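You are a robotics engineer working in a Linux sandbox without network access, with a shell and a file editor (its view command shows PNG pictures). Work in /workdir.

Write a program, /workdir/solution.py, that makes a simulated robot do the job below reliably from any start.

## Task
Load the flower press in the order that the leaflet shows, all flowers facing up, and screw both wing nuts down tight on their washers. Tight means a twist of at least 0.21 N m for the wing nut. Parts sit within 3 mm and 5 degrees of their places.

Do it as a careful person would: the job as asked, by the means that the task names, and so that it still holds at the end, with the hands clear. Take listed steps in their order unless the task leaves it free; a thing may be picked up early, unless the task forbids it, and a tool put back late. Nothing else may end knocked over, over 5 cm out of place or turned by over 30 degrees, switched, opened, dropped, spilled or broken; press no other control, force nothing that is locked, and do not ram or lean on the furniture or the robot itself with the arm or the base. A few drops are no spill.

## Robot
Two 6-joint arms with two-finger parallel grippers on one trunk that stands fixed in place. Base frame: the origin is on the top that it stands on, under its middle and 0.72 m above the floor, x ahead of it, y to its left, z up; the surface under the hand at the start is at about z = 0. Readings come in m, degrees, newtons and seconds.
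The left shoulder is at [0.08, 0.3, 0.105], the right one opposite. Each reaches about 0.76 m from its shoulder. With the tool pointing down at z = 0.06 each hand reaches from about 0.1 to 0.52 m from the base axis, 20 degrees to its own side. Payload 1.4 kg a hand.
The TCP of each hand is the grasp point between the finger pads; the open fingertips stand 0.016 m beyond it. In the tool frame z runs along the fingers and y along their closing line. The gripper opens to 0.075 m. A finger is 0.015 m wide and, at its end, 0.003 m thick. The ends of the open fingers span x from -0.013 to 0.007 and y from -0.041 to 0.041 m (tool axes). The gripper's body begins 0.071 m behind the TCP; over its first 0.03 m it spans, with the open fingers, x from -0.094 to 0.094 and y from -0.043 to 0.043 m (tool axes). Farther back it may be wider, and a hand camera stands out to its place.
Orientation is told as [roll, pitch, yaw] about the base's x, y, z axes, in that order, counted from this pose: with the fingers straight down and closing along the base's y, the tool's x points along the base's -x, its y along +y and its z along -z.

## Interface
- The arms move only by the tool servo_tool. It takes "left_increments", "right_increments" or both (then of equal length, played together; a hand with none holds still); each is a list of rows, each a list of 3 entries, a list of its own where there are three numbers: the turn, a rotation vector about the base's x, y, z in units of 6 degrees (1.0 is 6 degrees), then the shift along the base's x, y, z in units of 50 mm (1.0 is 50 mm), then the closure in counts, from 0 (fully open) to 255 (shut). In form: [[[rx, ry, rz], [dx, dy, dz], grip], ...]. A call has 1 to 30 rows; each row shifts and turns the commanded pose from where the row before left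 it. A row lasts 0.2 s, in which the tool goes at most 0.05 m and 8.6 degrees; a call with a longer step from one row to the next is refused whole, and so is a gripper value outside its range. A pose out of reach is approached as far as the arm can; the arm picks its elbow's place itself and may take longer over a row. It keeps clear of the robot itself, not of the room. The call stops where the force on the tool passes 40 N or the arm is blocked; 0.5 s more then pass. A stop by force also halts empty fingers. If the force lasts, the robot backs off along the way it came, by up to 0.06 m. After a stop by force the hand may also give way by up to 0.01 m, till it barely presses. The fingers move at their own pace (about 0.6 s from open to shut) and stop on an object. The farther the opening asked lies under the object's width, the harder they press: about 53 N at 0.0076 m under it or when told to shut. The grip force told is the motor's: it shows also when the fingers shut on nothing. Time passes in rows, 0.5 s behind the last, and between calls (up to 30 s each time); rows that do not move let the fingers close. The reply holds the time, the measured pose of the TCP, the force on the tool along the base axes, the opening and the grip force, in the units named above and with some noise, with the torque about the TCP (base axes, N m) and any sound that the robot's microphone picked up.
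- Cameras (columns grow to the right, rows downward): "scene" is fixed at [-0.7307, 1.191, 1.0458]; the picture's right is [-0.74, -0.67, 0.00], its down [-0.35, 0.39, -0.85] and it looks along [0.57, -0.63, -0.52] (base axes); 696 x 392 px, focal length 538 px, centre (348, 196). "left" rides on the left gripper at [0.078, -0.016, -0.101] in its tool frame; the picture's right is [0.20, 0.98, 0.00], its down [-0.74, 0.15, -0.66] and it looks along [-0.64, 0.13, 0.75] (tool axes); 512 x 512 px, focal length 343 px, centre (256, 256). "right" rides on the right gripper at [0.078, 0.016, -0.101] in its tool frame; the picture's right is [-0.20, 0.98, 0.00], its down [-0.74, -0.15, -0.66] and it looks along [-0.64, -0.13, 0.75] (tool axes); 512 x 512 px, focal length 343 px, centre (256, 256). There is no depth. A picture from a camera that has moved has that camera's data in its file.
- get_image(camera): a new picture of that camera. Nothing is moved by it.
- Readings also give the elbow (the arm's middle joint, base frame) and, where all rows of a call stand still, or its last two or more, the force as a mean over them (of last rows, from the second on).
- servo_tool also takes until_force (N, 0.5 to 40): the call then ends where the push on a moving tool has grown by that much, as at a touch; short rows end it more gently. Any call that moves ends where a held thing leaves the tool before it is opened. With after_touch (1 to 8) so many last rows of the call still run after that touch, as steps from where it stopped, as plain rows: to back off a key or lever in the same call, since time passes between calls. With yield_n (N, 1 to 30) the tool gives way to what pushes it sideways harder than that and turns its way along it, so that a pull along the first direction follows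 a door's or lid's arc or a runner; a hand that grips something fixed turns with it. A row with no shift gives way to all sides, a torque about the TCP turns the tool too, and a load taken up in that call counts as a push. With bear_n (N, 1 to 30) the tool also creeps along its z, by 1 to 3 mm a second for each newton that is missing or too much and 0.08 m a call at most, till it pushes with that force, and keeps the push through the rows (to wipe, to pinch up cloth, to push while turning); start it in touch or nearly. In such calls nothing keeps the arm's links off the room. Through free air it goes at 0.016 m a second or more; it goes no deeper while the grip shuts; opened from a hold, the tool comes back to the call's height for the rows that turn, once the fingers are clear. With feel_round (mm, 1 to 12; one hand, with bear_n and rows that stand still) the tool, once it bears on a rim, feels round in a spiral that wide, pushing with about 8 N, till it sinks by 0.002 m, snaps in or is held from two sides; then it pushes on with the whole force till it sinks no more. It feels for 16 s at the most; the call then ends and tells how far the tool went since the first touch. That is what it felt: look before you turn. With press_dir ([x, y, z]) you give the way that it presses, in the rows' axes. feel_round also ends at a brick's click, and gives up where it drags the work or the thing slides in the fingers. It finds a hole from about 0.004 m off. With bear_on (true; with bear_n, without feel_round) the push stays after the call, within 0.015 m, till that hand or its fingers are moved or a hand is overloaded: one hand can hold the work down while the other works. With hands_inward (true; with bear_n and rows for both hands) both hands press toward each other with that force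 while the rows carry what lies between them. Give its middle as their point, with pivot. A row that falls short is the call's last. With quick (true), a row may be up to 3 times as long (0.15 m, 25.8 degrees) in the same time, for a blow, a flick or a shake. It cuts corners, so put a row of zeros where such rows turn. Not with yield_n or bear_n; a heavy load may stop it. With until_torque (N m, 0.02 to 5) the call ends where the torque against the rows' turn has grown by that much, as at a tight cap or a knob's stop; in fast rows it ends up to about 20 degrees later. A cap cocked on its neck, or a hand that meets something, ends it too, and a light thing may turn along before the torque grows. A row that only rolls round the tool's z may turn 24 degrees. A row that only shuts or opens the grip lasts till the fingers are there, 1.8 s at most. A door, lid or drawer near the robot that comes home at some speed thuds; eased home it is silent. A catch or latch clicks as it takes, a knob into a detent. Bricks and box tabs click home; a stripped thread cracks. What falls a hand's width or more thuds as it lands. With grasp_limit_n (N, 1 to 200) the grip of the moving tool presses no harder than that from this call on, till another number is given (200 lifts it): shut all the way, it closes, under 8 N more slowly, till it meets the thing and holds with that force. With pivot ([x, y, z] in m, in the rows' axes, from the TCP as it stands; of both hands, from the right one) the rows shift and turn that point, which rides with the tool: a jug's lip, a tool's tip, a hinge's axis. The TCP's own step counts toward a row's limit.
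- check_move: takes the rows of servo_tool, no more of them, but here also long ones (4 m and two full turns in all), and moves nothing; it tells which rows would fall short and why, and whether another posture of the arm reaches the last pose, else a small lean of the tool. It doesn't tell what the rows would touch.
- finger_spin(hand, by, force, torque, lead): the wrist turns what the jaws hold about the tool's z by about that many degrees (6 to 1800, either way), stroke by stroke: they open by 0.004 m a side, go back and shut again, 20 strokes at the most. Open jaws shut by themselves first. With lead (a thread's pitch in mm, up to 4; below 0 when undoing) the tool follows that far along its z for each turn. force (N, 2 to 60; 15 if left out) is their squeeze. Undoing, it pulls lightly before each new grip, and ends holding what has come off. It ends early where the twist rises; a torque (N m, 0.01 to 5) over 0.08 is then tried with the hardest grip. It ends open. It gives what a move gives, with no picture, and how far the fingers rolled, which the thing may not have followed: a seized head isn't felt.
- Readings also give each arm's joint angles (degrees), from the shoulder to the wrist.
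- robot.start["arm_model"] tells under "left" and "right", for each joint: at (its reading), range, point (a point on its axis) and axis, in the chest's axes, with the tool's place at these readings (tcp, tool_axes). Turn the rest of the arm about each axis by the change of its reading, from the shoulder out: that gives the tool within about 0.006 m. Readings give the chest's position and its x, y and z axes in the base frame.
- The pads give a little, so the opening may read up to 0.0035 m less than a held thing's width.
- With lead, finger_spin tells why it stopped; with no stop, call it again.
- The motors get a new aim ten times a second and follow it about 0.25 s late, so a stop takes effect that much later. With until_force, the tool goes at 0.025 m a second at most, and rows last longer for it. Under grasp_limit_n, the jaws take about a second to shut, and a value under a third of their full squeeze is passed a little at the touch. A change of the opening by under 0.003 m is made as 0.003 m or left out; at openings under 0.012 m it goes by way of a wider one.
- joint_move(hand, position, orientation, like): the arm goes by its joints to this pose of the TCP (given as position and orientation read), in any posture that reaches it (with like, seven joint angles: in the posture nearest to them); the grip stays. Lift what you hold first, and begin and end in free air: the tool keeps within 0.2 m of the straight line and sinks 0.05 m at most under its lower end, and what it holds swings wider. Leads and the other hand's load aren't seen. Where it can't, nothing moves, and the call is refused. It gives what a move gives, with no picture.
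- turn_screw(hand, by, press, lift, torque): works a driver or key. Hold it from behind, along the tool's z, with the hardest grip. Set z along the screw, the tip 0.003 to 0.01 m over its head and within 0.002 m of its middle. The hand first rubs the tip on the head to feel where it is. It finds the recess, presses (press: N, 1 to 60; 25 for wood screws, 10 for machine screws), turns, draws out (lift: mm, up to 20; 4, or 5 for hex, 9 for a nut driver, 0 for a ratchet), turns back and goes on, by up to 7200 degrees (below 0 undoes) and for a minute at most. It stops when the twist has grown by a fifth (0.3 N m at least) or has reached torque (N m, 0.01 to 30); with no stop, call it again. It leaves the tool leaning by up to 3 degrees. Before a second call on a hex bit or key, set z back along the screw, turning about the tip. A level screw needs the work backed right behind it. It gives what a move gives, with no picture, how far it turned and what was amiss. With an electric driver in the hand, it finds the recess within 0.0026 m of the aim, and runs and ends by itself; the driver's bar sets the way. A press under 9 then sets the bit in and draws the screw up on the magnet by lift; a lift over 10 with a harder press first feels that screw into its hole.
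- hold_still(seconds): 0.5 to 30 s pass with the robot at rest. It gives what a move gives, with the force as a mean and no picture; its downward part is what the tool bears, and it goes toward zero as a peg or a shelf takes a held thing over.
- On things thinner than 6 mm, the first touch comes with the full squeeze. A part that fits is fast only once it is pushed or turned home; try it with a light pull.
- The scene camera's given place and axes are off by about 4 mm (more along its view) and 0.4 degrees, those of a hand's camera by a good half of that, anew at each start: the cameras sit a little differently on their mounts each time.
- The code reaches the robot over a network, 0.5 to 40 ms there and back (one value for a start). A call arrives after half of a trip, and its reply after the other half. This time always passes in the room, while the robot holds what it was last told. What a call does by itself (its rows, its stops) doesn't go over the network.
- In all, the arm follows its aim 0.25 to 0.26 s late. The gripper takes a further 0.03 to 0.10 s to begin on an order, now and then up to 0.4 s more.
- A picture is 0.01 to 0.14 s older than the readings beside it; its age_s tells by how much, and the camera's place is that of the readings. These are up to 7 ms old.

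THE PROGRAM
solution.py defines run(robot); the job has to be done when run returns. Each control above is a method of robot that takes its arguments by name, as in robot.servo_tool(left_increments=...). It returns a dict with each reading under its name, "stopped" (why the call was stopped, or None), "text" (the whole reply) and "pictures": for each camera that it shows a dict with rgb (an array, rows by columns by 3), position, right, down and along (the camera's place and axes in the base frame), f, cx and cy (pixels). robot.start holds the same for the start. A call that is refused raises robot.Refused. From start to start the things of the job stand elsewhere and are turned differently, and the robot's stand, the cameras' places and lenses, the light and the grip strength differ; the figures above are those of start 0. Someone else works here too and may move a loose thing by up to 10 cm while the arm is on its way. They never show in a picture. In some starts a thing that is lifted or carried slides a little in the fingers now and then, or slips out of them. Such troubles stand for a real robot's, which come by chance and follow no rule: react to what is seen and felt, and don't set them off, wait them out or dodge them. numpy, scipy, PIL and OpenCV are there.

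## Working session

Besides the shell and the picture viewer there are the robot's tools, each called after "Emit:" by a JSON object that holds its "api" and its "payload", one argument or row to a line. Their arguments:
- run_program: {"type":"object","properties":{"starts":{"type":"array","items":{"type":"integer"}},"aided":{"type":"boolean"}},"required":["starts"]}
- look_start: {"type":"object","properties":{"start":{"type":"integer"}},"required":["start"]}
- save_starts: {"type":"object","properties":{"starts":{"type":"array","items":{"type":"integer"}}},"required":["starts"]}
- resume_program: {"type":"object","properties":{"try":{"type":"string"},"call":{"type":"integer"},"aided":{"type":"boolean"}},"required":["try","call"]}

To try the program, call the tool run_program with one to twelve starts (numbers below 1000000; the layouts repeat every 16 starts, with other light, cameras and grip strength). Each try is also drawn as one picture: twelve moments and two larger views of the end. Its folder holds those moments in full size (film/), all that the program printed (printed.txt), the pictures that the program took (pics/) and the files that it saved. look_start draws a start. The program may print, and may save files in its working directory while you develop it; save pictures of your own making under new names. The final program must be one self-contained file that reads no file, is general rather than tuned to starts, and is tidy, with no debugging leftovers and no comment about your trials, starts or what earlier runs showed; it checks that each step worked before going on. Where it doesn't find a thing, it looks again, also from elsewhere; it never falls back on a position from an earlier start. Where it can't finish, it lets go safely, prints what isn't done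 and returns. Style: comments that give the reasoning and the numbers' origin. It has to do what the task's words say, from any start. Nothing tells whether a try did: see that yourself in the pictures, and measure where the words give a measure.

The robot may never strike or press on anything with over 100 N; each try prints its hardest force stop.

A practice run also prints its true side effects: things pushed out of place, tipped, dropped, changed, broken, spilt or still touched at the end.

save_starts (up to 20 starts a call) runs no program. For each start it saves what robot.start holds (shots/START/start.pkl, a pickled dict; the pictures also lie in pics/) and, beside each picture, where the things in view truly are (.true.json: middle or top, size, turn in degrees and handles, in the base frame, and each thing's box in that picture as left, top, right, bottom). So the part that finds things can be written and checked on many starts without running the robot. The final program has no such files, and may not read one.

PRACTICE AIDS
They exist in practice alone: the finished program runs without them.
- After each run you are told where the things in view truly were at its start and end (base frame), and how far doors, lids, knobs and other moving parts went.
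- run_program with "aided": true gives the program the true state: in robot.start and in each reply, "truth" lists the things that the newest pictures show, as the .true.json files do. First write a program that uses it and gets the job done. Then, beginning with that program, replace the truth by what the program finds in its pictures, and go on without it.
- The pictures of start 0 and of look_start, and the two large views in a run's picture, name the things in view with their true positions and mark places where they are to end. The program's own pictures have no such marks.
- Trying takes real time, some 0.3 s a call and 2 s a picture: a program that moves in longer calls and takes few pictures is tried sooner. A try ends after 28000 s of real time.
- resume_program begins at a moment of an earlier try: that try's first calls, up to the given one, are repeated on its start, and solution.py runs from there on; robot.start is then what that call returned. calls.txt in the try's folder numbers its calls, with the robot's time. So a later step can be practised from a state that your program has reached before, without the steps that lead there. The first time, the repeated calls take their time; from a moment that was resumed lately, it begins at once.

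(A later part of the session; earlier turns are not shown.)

View /tmp/s.png

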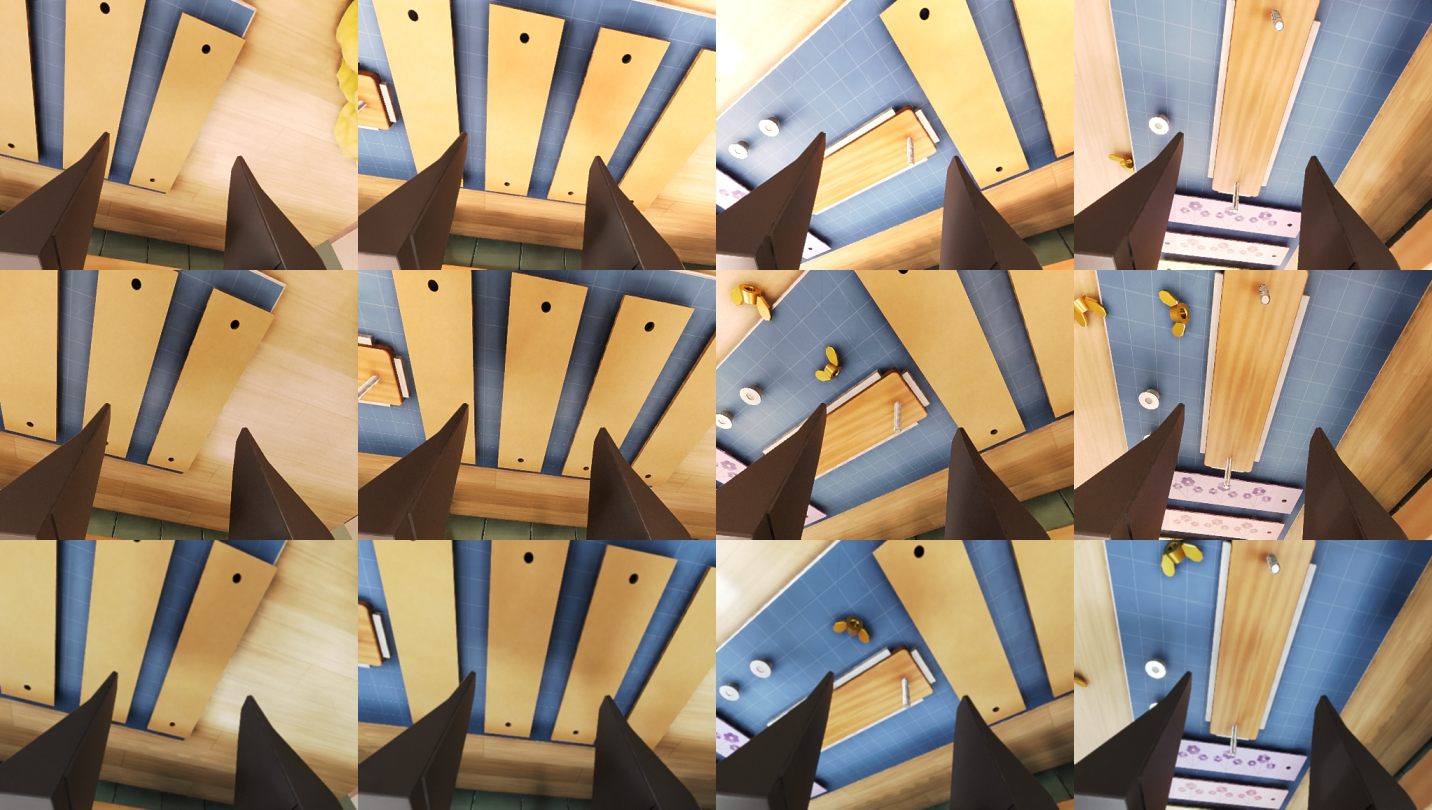

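```bash
cd /workdir/dev && ls && wc -l p*.py && cat p1_geom.py p2_view.py
```

```text
build.py
cal.pkl
dbg.py
e1.py
e10.py
e11.py
e12.py
e13.py
e14.py
e15.py
e2.py
e3.py
e4.py
e5.py
e6.py
e7.py
e8.py
e9.py
lg.py
off.py
p1_geom.py
p2_view.py
p3_shape.py
p3r_read.py
p4_arm.py
p5_parts.py
p6_job.py
sheet.py
t1.py
t10.py
t11.py
t12.py
t13.py
t14.py
t15.py
t16.py
t17.py
t18.py
t19.py
t2.py
t20.py
t21.py
t22.py
t23.py
t24.py
t25.py
t26.py
t3.py
t4.py
t5.py
t6.py
t7.py
t8.py
t9.py
v0.py
v1.py
   92 p1_geom.py
  219 p2_view.py
  211 p3_shape.py
   60 p3r_read.py
  384 p4_arm.py
   61 p5_parts.py
  168 p6_job.py
 1195 total
import cv2
import numpy as np
from scipy.optimize import minimize
from scipy.spatial.transform import Rotation

# ---------------------------------------------------------------------------
# Rigid motions, as 4 x 4 matrices. Lengths are in metres, angles in degrees
# unless they are part of a twist (rotation vector in radians, then a shift).
# ---------------------------------------------------------------------------

MM = 1e-3
EX, EY, EZ = np.eye(3)
FINGERS_DOWN = np.diag([-1.0, 1.0, -1.0])   # the tool's axes at orientation [0, 0, 0]


def frame(rot=np.eye(3), pos=(0, 0, 0)):
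    out = np.eye(4)
    out[:3, :3], out[:3, 3] = rot, pos
    return out


def shift(*vec):
    return frame(pos=np.hstack(vec))


def inverse(pose):
    return frame(pose[:3, :3].T, -pose[:3, :3].T @ pose[:3, 3])


def carry(pose, points):
    return np.asarray(points, float) @ pose[:3, :3].T + pose[:3, 3]


def unit(vec):
    vec = np.asarray(vec, float)
    return vec / np.maximum(np.linalg.norm(vec, axis=-1, keepdims=True), 1e-12)


def rotation(vec):
    return cv2.Rodrigues(np.asarray(vec, float))[0]


def rotation_vector(rot):
    return Rotation.from_matrix(rot).as_rotvec()


def twisted(twist, pivot=(0, 0, 0)):
    """The motion that turns by twist[:3] about pivot and shifts by twist[3:]."""
    rot = rotation(twist[:3])
    return frame(rot, pivot - rot @ pivot + twist[3:])


def turn(axis, degrees, pivot=(0, 0, 0)):
    return twisted(np.r_[unit(axis) * np.radians(degrees), 0, 0, 0], np.asarray(pivot, float))


def twist_between(start, goal):
    """The twist about the origin of start that takes it to goal."""
    return np.r_[rotation_vector(goal[:3, :3] @ start[:3, :3].T), goal[:3, 3] - start[:3, 3]]


def angle_between(a, b):
    return np.degrees(np.arccos(np.clip(unit(a) @ unit(b), -1, 1)))


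def heading(vec):
    return np.degrees(np.arctan2(vec[1], vec[0]))


def wrap(angle, period=360.0):
    return (angle + period / 2) % period - period / 2


def tool_pose(pos, yaw, pitch=0.0):
    """Fingers down at pos. A positive pitch swings the wrist over to the camera's side."""
    rot = turn(EZ, yaw)[:3, :3] @ turn(EY, -pitch)[:3, :3] @ FINGERS_DOWN
    return frame(rot, pos)


def tool_yaw(pose):
    return heading(pose[:3, 1]) - 90.0


def cross_matrix(vec):
    return np.array([[0, -vec[2], vec[1]], [vec[2], 0, -vec[0]], [-vec[1], vec[0], 0]])


def twist_moved(arm):
    """Re-expresses a twist about a point for a point that lies by arm from it."""
    out = np.eye(6)
    out[3:, :3] = -cross_matrix(arm)
    return out


# ---------------------------------------------------------------------------
# The kit. Everything is worked out in the mat's frame: origin on the table under
# the middle of the mat, x across it (away from the robot), y along it, z up.
# The sizes are those of the parts, measured against the mat's printed grid.
# ---------------------------------------------------------------------------

MAT_HALF = np.array([0.120, 0.420])
MAT_TOP = 0.006
GRID = 0.020
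RAIL_TOP = 0.015                 # the flat parts wait on low rails, clear of the mat
RAIL_ROWS = (0.145, 0.227, 0.309, 0.391, -0.145, -0.227, -0.309, -0.390)
HALF_LENGTH = 0.100              # of the base, the lid, the pads and the blotters
HOLE_SPAN = 0.083                # their holes and the bolts lie this far from the middle
HOLE_RADIUS = 0.0038


# ---------------------------------------------------------------------------
# Pictures
# ---------------------------------------------------------------------------

def sample(image, pixels):
    """Bilinear values at any array of pixel places; NaN outside the picture."""
    flat = np.clip(pixels.reshape(-1, 2), -1e4, 1e4).astype(np.float32)
    count = len(flat)
    flat = np.vstack([flat, np.zeros((1024 - count % 1024, 2), np.float32)]).reshape(-1, 1024, 2)
    out = cv2.remap(image, flat[..., 0], flat[..., 1], cv2.INTER_LINEAR,
                    borderMode=cv2.BORDER_CONSTANT, borderValue=(np.nan,) * 4)
    return out.reshape(-1, *image.shape[2:])[:count].reshape(*pixels.shape[:-1], *image.shape[2:])


def grown(mask, size):
    """A mask grown by size pixels, or shrunk if size is negative."""
    kernel = cv2.getStructuringElement(cv2.MORPH_ELLIPSE, (2 * abs(size) + 1,) * 2)
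    return (cv2.dilate if size > 0 else cv2.erode)(mask.astype(np.uint8), kernel) > 0


def tukey(residual, scale):
    return np.clip(1 - (residual / scale) ** 2, 0, 1) ** 2


class View:
    """A picture and the pose of its camera (axes: right, down, along)."""

    def __init__(self, picture):
        self.rgb = np.asarray(picture["rgb"], np.float32)
        self.f = picture["f"]
        self.centre = np.array([picture["cx"], picture["cy"]]) - 0.5   # pixel middles are whole numbers
        u, _, vt = np.linalg.svd(np.array([picture["right"], picture["down"], picture["along"]]).T)
        self.told = frame(u @ vt, picture["position"])
        self.pose = self.told
        self.fixed = False           # whether the pose was measured on the grid
        self.smooth = cv2.GaussianBlur(self.rgb, (0, 0), 0.8)
        red, green, blue = np.moveaxis(self.smooth + 8, 2, 0)
        # Ratios of the colour channels don't depend on how bright the light is. The mat
        # has 0.25 (in glare) to 0.8 of this one; white, purple and wood have under 0.1.
        self.blueness = np.log((green + blue) / 2 / red)
        self.on_mat = (self.blueness > 0.17) & (blue > 1.05 * green) & (blue > 45)
        self.clear = np.zeros(self.rgb.shape[:2], bool)   # the pixels that the hand does not hide
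        self.clear[3:-3, 3:-3] = True

    def shows(self, pixels):
        cols, rows = np.moveaxis(np.clip(pixels.round(), 0, np.array(self.clear.shape[::-1]) - 1).astype(int), -1, 0)
        return self.clear[rows, cols]

    @property
    def eye(self):
        return self.pose[:3, 3]

    def project(self, points, pose=None):
        pose = self.pose if pose is None else pose
        local = (np.asarray(points, float) - pose[:3, 3]) @ pose[:3, :3]
        return local[..., :2] / np.maximum(local[..., 2:], 1e-3) * self.f + self.centre

    def rays(self, pixels, pose=None):
        pose = self.pose if pose is None else pose
        flat = (np.asarray(pixels, float) - self.centre) / self.f
        return np.concatenate([flat, np.ones(flat.shape[:-1] + (1,))], -1) @ pose[:3, :3].T

    def on_plane(self, pixels, height, pose=None):
        pose = self.pose if pose is None else pose
        rays = self.rays(pixels, pose)
        return pose[:3, 3] + rays * ((height - pose[2, 3]) / np.minimum(rays[..., 2:], -1e-3))

    def pixel_jacobian(self, points, normals, pivot, pose=None):
        """How far the points' images go along normals for a twist of the points about pivot."""
        pose = self.pose if pose is None else pose
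        local = (points - pose[:3, 3]) @ pose[:3, :3]
        slope = np.c_[normals, -(normals * local[:, :2]).sum(1) / local[:, 2]] * (self.f / local[:, 2:])
        slope = slope @ pose[:3, :3].T
        return np.c_[np.cross(points - pivot, slope), slope]

    def line_normals(self, points, tangents, pose=None):
        pixels = self.project(points, pose)
        along = unit(self.project(points + tangents * MM, pose) - pixels)
        return pixels, np.c_[along[:, 1], -along[:, 0]]


class GridLines:
    """The thin light lines of the mat's grid in one picture. They give the camera's true pose
    to about 0.1 mm, where the motors' readings are off by up to 20 mm and 6 degrees."""

    def __init__(self, view):
        self.view = view
        level = cv2.GaussianBlur(np.log(view.rgb @ np.float32([0.6, 0.4, 0]) + 15), (0, 0), 1.3)
        gx, gy = cv2.Sobel(level, -1, 1, 0) / 8, cv2.Sobel(level, -1, 0, 1) / 8
        xx, yy, xy = (cv2.Sobel(level, -1, *order) / 4 for order in ((2, 0), (0, 2), (1, 1)))
        spread = np.hypot((xx - yy) / 2, xy)
        across, along = (xx + yy) / 2 - spread, (xx + yy) / 2 + spread   # principal curvatures
        angle = 0.5 * np.arctan2(2 * xy, xx - yy) + np.pi / 2
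        nx, ny = np.cos(angle), np.sin(angle)
        step = -(gx * nx + gy * ny) / np.minimum(across, -1e-9)          # to the line's crest
        # Sharpened edges have bright fringes that would pass for lines: stay 5 px inside the blue.
        inside = grown(grown(view.on_mat, 1), -6)
        inside[:4] = inside[-4:] = inside[:, :4] = inside[:, -4:] = False
        grain = np.median(np.abs(along[inside])) + 1e-6 if inside.any() else 1.0
        crest = (inside & (np.abs(step * nx) < 0.55) & (np.abs(step * ny) < 0.55)
                 & (-across > 3 * grain) & (np.abs(along) < -0.5 * across))
        rows, cols = np.nonzero(crest)
        self.pixels = np.c_[cols + (step * nx)[crest], rows + (step * ny)[crest]]
        self.tangents = np.c_[-ny[crest], nx[crest]]
        self.weights = np.minimum(-across[crest] / grain / 8, 1)

    def sorted_by_axis(self, pose):
        """The crest pixels that run along the grid, and which coordinate is constant on each."""
        spots = self.view.on_plane(self.pixels, MAT_TOP, pose)
        runs = np.abs(unit(self.view.on_plane(self.pixels + self.tangents, MAT_TOP, pose) - spots))
        axis = (runs[:, 0] > runs[:, 1]).astype(int)
        keep = (runs[:, :2].min(1) < 0.33) & (np.linalg.norm(spots - pose[:3, 3], axis=1) < 0.55)
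        return self.pixels[keep], axis[keep], self.weights[keep]

    def search(self, pose):
        """From a rough pose: the tilt, turn and height at which the lines repeat every 20 mm."""
        pixels, axis, weights = self.sorted_by_axis(pose)
        if len(pixels) < 200:
            return None
        some = np.linspace(0, len(pixels) - 1, 700).astype(int)
        rays, axis, weights = self.view.rays(pixels[some], pose), axis[some], weights[some]
        weights = np.stack([weights * (axis == 0), weights * (axis == 1)], 1).astype(np.complex64)
        # Steps of 1.75 degrees and 2 % keep the lines within a third of a square over the picture.
        heights = (pose[2, 3] - MAT_TOP) * np.exp(np.arange(-0.14, 0.141, 0.02))
        steps = np.radians(np.arange(-8.75, 8.8, 1.75))
        best = (0.0,)
        for vec in np.stack(np.meshgrid(steps, steps, steps), -1).reshape(-1, 3):
            turned = rays @ rotation(vec).T
            slope = np.where(axis, turned[:, 1], turned[:, 0]) / -turned[:, 2]
            phase = (2 * np.pi / GRID * np.outer(heights, slope)).astype(np.float32)
            sums = (np.cos(phase) + 1j * np.sin(phase)) @ weights
            k = np.abs(sums).sum(1).argmax()
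            if np.abs(sums[k]).sum() > best[0]:
                best = (np.abs(sums[k]).sum(), vec, heights[k], -np.angle(sums[k]) / (2 * np.pi) * GRID)
        _, vec, height, place = best
        place = place + np.round((pose[:2, 3] - place) / GRID) * GRID
        return frame(rotation(vec) @ pose[:3, :3], [*place, height + MAT_TOP])

    def fit(self, pose):
        """Refines a pose that is good to a third of a square. Returns it with its information
        matrix (for a twist about the camera), or None if the lines don't bear it out."""
        pixels, axis, weights = self.sorted_by_axis(pose)
        if len(pixels) < 150:
            return None
        index, tangents = np.arange(len(axis)), np.eye(3)[1 - axis]
        damping = np.diag([np.radians(2) ** -2] * 3 + [0.01 ** -2] * 3)
        for scale in (8, 6, 4, 2.5, 1.5, 1.2, 1.0, 1.0):
            spots = self.view.on_plane(pixels, MAT_TOP, pose)
            spots[index, axis] = np.round(spots[index, axis] / GRID) * GRID
            expected, normals = self.view.line_normals(spots, tangents, pose)
            miss = ((pixels - expected) * normals).sum(1)
            trust = weights * tukey(miss, scale) * (np.abs(spots[:, :2]) < MAT_HALF - 0.005).all(1)
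            jac = -self.view.pixel_jacobian(spots, normals, pose[:3, 3], pose)
            normal = jac.T @ (jac * trust[:, None])
            pose = twisted(np.linalg.solve(normal + damping, jac.T @ (trust * miss)), pose[:3, 3]) @ pose
        # Chance alone puts about a sixth of the weight within a pixel of a line; a true fit 0.7.
        if trust.sum() < 0.45 * weights.sum() or min(trust[axis == 0].sum(), trust[axis == 1].sum()) < 25:
            return None
        return pose, normal   # as if each pixel were good to 1 px: neighbours' errors go together


def bare_mat(spots):
    """Whether the blue of the mat shows at these places while the kit is laid out."""
    x, y = np.abs(spots[..., 0]), spots[..., 1]
    press = (x < 0.033) & (np.abs(y) < 0.104)   # with its cradle
    parts = (x < HALF_LENGTH) & (np.abs(y[..., None] - RAIL_ROWS).min(-1) < 0.027)
    return (x < MAT_HALF[0]) & (np.abs(y) < MAT_HALF[1]) & ~press & ~parts


def right_square(view, pose, reach=3):
    """The grid repeats, so it leaves whole squares open. The mat's outline, the press and the
    rows of parts settle that. Returns the pose and the lead of the best choice, in samples."""
    pixels = np.stack(np.meshgrid(np.arange(2, 512, 4), np.arange(2, 380, 4)), -1).reshape(-1, 2)
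    lit = view.smooth[pixels[:, 1], pixels[:, 0]].max(1) > 25
    votes = np.where(view.blueness[pixels[:, 1], pixels[:, 0]] > 0.17, 1.0, -1.0) * lit
    spots = view.on_plane(pixels, 0.012, pose)[:, :2]   # between the mat's height and the parts'
    steps = np.arange(-reach, reach + 1) * GRID
    scores = sorted((votes[bare_mat(spots + [dx, dy])].sum(), dx, dy) for dx in steps for dy in steps)
    return shift(*scores[-1][1:], 0) @ pose, scores[-1][0] - scores[-2][0]


def find_mat(scene):
    """The mat's pose in the base frame, to a centimetre or two, from the fixed camera: where the
    pattern of dark blue between light parts fits best, seen from above. None if it fits nowhere."""
    cell = 0.004
    xs, ys = np.arange(-0.15, 0.75, cell), np.arange(-1.0, 1.0, cell)
    ground = np.stack(np.broadcast_arrays(xs[:, None], ys[None, :], 0.012), -1)
    rgb = np.log(np.nan_to_num(sample(scene.smooth, scene.project(ground)), nan=100) + 15)
    darkness = cv2.GaussianBlur(rgb[..., 0], (0, 0), 0.05 / cell) - rgb[..., 0]
    votes = np.clip(darkness, -0.4, 0.4) + np.clip(rgb[..., 2] - rgb[..., 0], -0.1, 0.4)
    reach = int(np.hypot(*MAT_HALF) / cell) + 8
    grid = np.stack(np.meshgrid(*[np.arange(-reach, reach + 1) * cell] * 2, indexing="ij"), -1)
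    best = (-np.inf,)
    for yaw in np.arange(-30, 30.1, 1.0):
        spots = grid @ turn(EZ, yaw)[:2, :2]
        blue, near = bare_mat(spots), (np.abs(spots) < MAT_HALF + 0.025).all(-1)
        pattern = blue / blue.sum() - (near & ~blue) / (near & ~blue).sum()
        score = cv2.filter2D(votes, -1, pattern.astype(np.float32), borderType=cv2.BORDER_CONSTANT)
        i, j = np.unravel_index(score.argmax(), score.shape)
        best = max(best, (score[i, j], yaw, xs[i], ys[j]))
    return shift(best[2], best[3], 0) @ turn(EZ, best[1]) if best[0] > 0.15 else None
```

```bash
cd /workdir/dev && cat p3_shape.py p3r_read.py
```

```text
# ---------------------------------------------------------------------------
# Shapes, and fitting their outlines to the edges in pictures
# ---------------------------------------------------------------------------

def ring(radius, z, x=0.0, count=24):
    angles = np.linspace(0, 2 * np.pi, count, endpoint=False)
    return np.c_[x + radius * np.cos(angles), radius * np.sin(angles), np.full(count, z)]


class Shape:
    """A thing in its own frame: convex pieces, given by their corners, and the rims of its holes,
    each running anticlockwise when seen from the side on which it shows."""

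    def __init__(self, pieces, rims=(), plain=False):
        self.pieces, self.rims = list(pieces), list(rims)
        self.plain = plain           # whether its colour stays the same from the edge inward

    def hulls(self, view, pose):
        """Each piece's silhouette, as a loop of its corners."""
        loops = []
        for piece in self.pieces:
            points = carry(pose, piece)
            order = cv2.convexHull(view.project(points).astype(np.float32), returnPoints=False)
            loops.append(points[order[:, 0]])
        return loops

    def mask(self, view, pose):
        out = np.zeros(view.rgb.shape[:2], np.uint8)
        for loop in self.hulls(view, pose):
            cv2.fillConvexPoly(out, np.clip(view.project(loop), -4000, 4000).round().astype(np.int32), 1)
        return out > 0

    def outline(self, view, pose, spacing=3.0):
        """Points on the visible outline, their pixels, and the normals there, away from the thing."""
        loops = self.hulls(view, pose)
        for rim in self.rims:
            rim = carry(pose, rim)
            if np.cross(rim[1] - rim[0], rim[2] - rim[1]) @ (view.eye - rim[0]) > 0:
                loops.append(rim)
        corners = [view.project(loop) for loop in loops]
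        sides = [np.roll(loop, -1, 0) - loop for loop in corners]
        outward = [unit(side[:, ::-1] * [1, -1]) for side in sides]
        found = []
        for k, loop in enumerate(loops):
            ends = np.r_[0, np.cumsum(np.minimum(np.linalg.norm(sides[k], axis=1), 900))]
            gap = spacing if k < len(self.pieces) else spacing / 2.5
            stations = np.arange(gap / 2, ends[-1], gap)
            side = np.searchsorted(ends, stations) - 1
            share = ((stations - ends[side]) / (ends[side + 1] - ends[side]))[:, None]
            points = loop[side] * (1 - share) + loop[(side + 1) % len(loop)] * share
            pixels = view.project(points)
            keep = np.ones(len(points), bool)
            for other in range(len(self.pieces) if k < len(self.pieces) else 0):
                if other != k:
                    keep &= (pixels @ outward[other].T - (corners[other] * outward[other]).sum(1)).max(1) > 0.5
            found.append(np.c_[points, pixels, outward[k][side]][keep])
        found = np.vstack(found)
        return found[:, :3], found[:, 3:5], found[:, 5:]


def nearest_edges(view, pixels, normals, reach, plain):
    """Along each normal, the offset to the likeliest edge within reach pixels, and its weight."""
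    steps = np.arange(-reach - 3, reach + 1.6, 0.5)
    line = pixels[:, None] + steps[:, None] * normals[:, None]
    beside = normals[:, None, ::-1] * [0.8, -0.8]
    profile = sum(sample(view.rgb, line + k * beside) for k in (-1, 0, 1)) / 3
    slope = np.nan_to_num(np.linalg.norm(profile[:, 5:-1] - profile[:, 3:-3], axis=2))
    steps, before, peak, after = steps[5:-3], slope[:, :-2], slope[:, 1:-1], slope[:, 2:]
    strength = peak / (peak + 20) * ((peak >= before) & (peak > after) & (peak > 5))
    if plain:
        deep = np.log(sample(view.smooth, pixels - (reach + 4) * normals) + 20)
        strength = strength * np.nan_to_num(
            1 / (1 + (np.linalg.norm(np.log(profile[:, 1:-7] + 20) - deep[:, None], axis=2) / 0.3) ** 2))
    row, best = np.arange(len(pixels)), (strength * np.exp(-0.5 * (steps / reach) ** 2)).argmax(1)
    before, peak, after = before[row, best], peak[row, best], after[row, best]
    offsets = steps[best] + 0.25 * (after - before) / np.maximum(2 * peak - before - after, 1e-3)
    # The pictures' gamma makes the brighter side of an edge look wider, by up to 0.4 px.
    inner, outer = (np.nan_to_num(profile[row, best + k].sum(1)) + 30 for k in (2, 8))
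    return offsets - EDGE_BIAS * (inner - outer) / (inner + outer), strength[row, best]


EDGE_BIAS = 0.6


class Fit:
    """A shape's pose fitted to its outline in some pictures, starting from a guess. The guess
    counts as a measurement too: spread tells how good it is (degrees, then metres, in its own axes)."""

    def __init__(self, shape, guess, views, spread, reaches=(6, 4, 2.5, 1.5), ignore=None):
        axes = np.kron(np.eye(2), guess[:3, :3])
        sigma = np.maximum(np.r_[np.radians(spread[:3]), spread[3:]], 1e-6)
        prior = axes @ np.diag(sigma ** -2.0) @ axes.T
        pose = guess
        for reach in reaches:
            jac, offsets, weights = np.zeros((0, 6)), np.zeros(0), np.zeros(0)
            for view in views:
                points, pixels, normals = shape.outline(view, pose)
                keep = view.shows(pixels) if ignore is None else ~ignore(points, pixels, view)
                found = nearest_edges(view, pixels[keep], normals[keep], reach, shape.plain)
                jac = np.vstack([jac, view.pixel_jacobian(points[keep], normals[keep], pose[:3, 3])])
                offsets, weights = np.r_[offsets, found[0]], np.r_[weights, found[1]]
            step = np.zeros(6)
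            for scale in (2.0, 1.0, 0.7, 0.6):
                trust = weights * tukey(offsets - jac @ step, scale * reach)
                self.information = jac.T @ (jac * trust[:, None])
                step = np.linalg.solve(self.information + prior,
                                       jac.T @ (trust * offsets) + prior @ twist_between(pose, guess))
            pose = twisted(step, pose[:3, 3]) @ pose
        self.pose, self.count = pose, len(offsets)
        # The share of the outline that lies on an edge: about 0.15 by chance, 0.5 to 0.8 when right.
        self.support = (weights * tukey(offsets - jac @ step, 1.5)).sum() / max(self.count, 1)


def best_fit(shape, guesses, views, spread, reaches, enough=1.0, **options):
    """The best of the fits from several guesses; the first one with enough support will do."""
    best = None
    for guess in guesses:
        fit = Fit(shape, guess, views, spread, reaches, **options)
        best = fit if best is None or fit.support > best.support else best
        if best.support > enough:
            break
    return best


def rounded_outline(half_width, radius, z, inset=0.0):
    arc = np.array([[np.cos(a), np.sin(a)] for a in np.radians([0, 30, 60, 90])]) * (radius - inset)
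    corner = arc + [HALF_LENGTH - radius, half_width - radius]
    return np.array([[sx * x, sy * y, z] for sx in (-1, 1) for sy in (-1, 1) for x, y in corner])


# The flat parts: origin in the middle of the top face, x along them. A pad's or a blotter's top
# face stands out from its darker sides. The lid's does not, so its whole silhouette is used.
SHEET = Shape([np.array([[x, y, 0] for x in (-HALF_LENGTH, HALF_LENGTH) for y in (-0.027, 0.027)])],
              [ring(HOLE_RADIUS, 0, x) for x in (-HOLE_SPAN, HOLE_SPAN)], plain=True)
BOARD = Shape([np.vstack([rounded_outline(0.028, 4 * MM, z * MM, inset * MM)
                          for z, inset in ((0, 0.8), (-0.8, 0), (-9.2, 0), (-10, 0.8))])],
              [ring(HOLE_RADIUS, -0.8 * MM, x) for x in (-HOLE_SPAN, HOLE_SPAN)])


# A finger in cross sections, in mm in the tool's frame: z, its back edge's x, its front edge's x,
# its inner face (from the half opening) and its outer face. Measured with the other hand's camera.
FINGER = np.array([[16, -4.9, 4.3, 0, 2.3], [14.5, -6.9, 6.3, 0, 2.4], [5, -15.3, 6.3, 0, 4.1],
                   [-20, -37, 6.3, 0.5, 12], [-35, -53, 6.3, 1.5, 21], [-43, -66, 6.3, 2, 27],
                   [-50, -95, 6.3, 2, 27], [-62, -95, 6.3, 2, 27]]) * MM
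TIP = FINGER[0, 0]


def finger_shape(opening, cuts=None):
    """Both fingers, each as a stack of convex slices between the given cross sections."""
    cuts = cuts or [(k, k + 1) for k in range(len(FINGER) - 1)]
    return Shape([np.array([[x, side * (opening / 2 + y), z] for z, *section in FINGER[first:last + 1]
                            for x in section[:2] for y in section[2:]])
                  for side in (-1, 1) for first, last in cuts])


def hand_points(*openings):
    """Points all over the fingers, at each of these openings, and on the gripper's body and camera."""
    depths = np.r_[FINGER[:, 0], np.arange(0.012, -0.06, -0.004)]
    sections = np.array([np.interp(-depths, -FINGER[:, 0], FINGER[:, k]) for k in range(5)]).T
    fingers = [[x, side * (opening / 2 + y), z] for z, back, front, *faces in sections
               for x in np.linspace(back, front, 2 + int((front - back) / 0.008))
               for y in faces for side in (-1, 1) for opening in openings]
    body = [[x, y, z] for z, front in ((-0.071, 0.094), (-0.104, 0.110))
            for x in np.linspace(-0.094, front, 20) for y in np.linspace(-0.043, 0.043, 9)]
    return np.array(fingers + body)


def block(x, y, half_x, half_y, top):
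    return np.array([[x + sx * half_x, y + sy * half_y, top] for sx in (-1, 1) for sy in (-1, 1)])


class Relief:
    """A map of the heights of some convex things, each widened by 3 mm, for planning where the hand fits."""
    CELL, SIZE = 2 * MM, 700

    def __init__(self, things):
        self.heights = np.zeros((self.SIZE, self.SIZE), np.float32)
        for points in sorted(things, key=lambda points: points[:, 2].max()):
            cv2.fillConvexPoly(self.heights, cv2.convexHull(self.cells(points)), float(points[:, 2].max()))
        self.widened = cv2.dilate(self.heights, np.ones((3, 3), np.uint8))

    def cells(self, points):
        return np.clip(np.round(points[..., :2] / self.CELL) + self.SIZE // 2, 0, self.SIZE - 1).astype(np.int32)

    def under(self, points):
        cells = self.cells(points)
        return self.heights[cells[..., 1], cells[..., 0]]

    def clearance(self, points):
        cells = self.cells(points)
        return (points[:, 2] - self.widened[cells[:, 1], cells[:, 0]]).min()


# The wing nut: origin in the middle of its seating face, z along its bore, x along its wings.
WING = np.array([[5, 1.8], [8.4, 1.7], [14.5, 6.7], [16.2, 11.7], [15.3, 15.6], [12.1, 16.7], [9, 15],
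                 [5.5, 9.2]]) * MM
WING_TIP = WING[3]
NUT = Shape([np.vstack([ring(6.9 * MM, 0), ring(5.7 * MM, 8.3 * MM)])]
            + [np.array([[side * x, y, z] for x, z in WING for y in (-1.3 * MM, 1.3 * MM)]) for side in (-1, 1)])
WASHER_THICKNESS = 1.6 * MM
WASHER = Shape([ring(9.05 * MM, 0, count=32)], [ring(3.45 * MM, 0)], plain=False)   # its top face
BOLT_TOP, BASE_TOP = 0.059, 0.018


def bolts_shape(foot, sides=(-1, 1)):
    """The bolts from the height foot up, in the press's frame (x along it, z = 0 on the table)."""
    cuts = ((2.9 * MM, foot), (2.9 * MM, BOLT_TOP - 1.5 * MM), (2.0 * MM, BOLT_TOP))
    return Shape([np.vstack([ring(*cut, side * HOLE_SPAN) for cut in cuts]) for side in sides],
                 [ring(2.05 * MM, BOLT_TOP, side * HOLE_SPAN) for side in sides])


# ---------------------------------------------------------------------------
# Reading the leaflet
# ---------------------------------------------------------------------------

HUES = {"pad": 33, "yellow": 57, "pink": 345, "purple": 275}   # degrees, on the page as on the table


def hue_of(rgb):
    return cv2.cvtColor(np.float32(rgb).reshape(1, 1, 3), cv2.COLOR_RGB2HSV)[0, 0, 0]


def named_by_hue(rgb, names):
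    return min(names, key=lambda name: abs(wrap(hue_of(rgb) - HUES[name])))


def panel_points(depths, across=(-24, -12, 0, 12, 24)):
    """Points in each of the first ten panels (five to a row, 78.5 by 84 mm), in mm from the middle
    of the panel's top edge and slanting as the drawings do. The page's y is to its left, z up it."""
    return np.array([[[0, 78.5 * (2 - panel % 5) - right, -84 * (panel // 5) - depth - 0.15 * right]
                      for depth in depths for right in across] for panel in range(10)]) * MM


def read_leaflet(view):
    """The layers that panels 2 to 9 add, or None if the ten panels don't all show. The leaflet leans
    back on the raised table behind the mat; its pose is the one that puts its drawings on ink."""
    dimmest = view.smooth.min(2) + 5
    paper = cv2.morphologyEx(dimmest, cv2.MORPH_CLOSE, np.ones((45, 45), np.uint8))
    ink = cv2.GaussianBlur(np.minimum((1 - dimmest / paper) / 0.25, 1), (0, 0), 1.0)
    drawn = panel_points((40, 47, 56))
    blank = np.hstack([panel_points((26, 74), (-12, 0, 12, 24)), panel_points((42, 54), (-39, 39))])

    def page(x, y, z, yaw, lean):
        return shift(x, y, z) @ turn(EZ, yaw) @ turn(EY, lean)

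    def contrast(points):
        values = np.nan_to_num(sample(ink, view.project(points)), nan=0.5)
        return values[..., :drawn.shape[1]].mean(-1) - values[..., drawn.shape[1]:].mean(-1)

    pattern = np.hstack([drawn, blank])
    places = np.stack(np.meshgrid(np.arange(0.23, 0.34, 0.01), np.arange(-0.24, 0.24, 0.008),
                                  np.arange(0.355, 0.39, 0.007)), -1).reshape(-1, 3)
    best = (-1.0,)
    for yaw in range(-12, 13, 4):
        scores = contrast(places[:, None, None] + carry(page(0, 0, 0, yaw, 30), pattern)).mean(1)
        best = max(best, (scores.max(), *places[scores.argmax()], yaw, 30))
    steps = np.array([5 * MM, 5 * MM, 5 * MM, 2, 2])
    found = minimize(lambda change: -contrast(carry(page(*best[1:] + change * steps), pattern)).mean(),
                     np.zeros(5), method="Nelder-Mead", options={"initial_simplex": np.eye(6)[:, :5]})
    pose = page(*best[1:] + found.x * steps)
    debug('leaflet', np.array(best[1:] + found.x * steps) * [1e3, 1e3, 1e3, 1, 1], contrast(carry(pose, pattern)))
    floating = panel_points((38, 40, 42))
    if not view.shows(view.project(carry(pose, floating[:9]))).all() or contrast(carry(pose, pattern))[:9].min() < 0.4:
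        return None
    # The new layer floats on top in each drawing. The paper beside it tells the light's colour.
    layer, white = (np.median(sample(view.smooth, view.project(carry(pose, points))), axis=1)
                    for points in (floating, panel_points((24, 26))))
    debug(-np.log(layer/white))
    return [named_by_hue(colour, HUES) for colour in (layer / white)[1:8]] + ["lid"]
```

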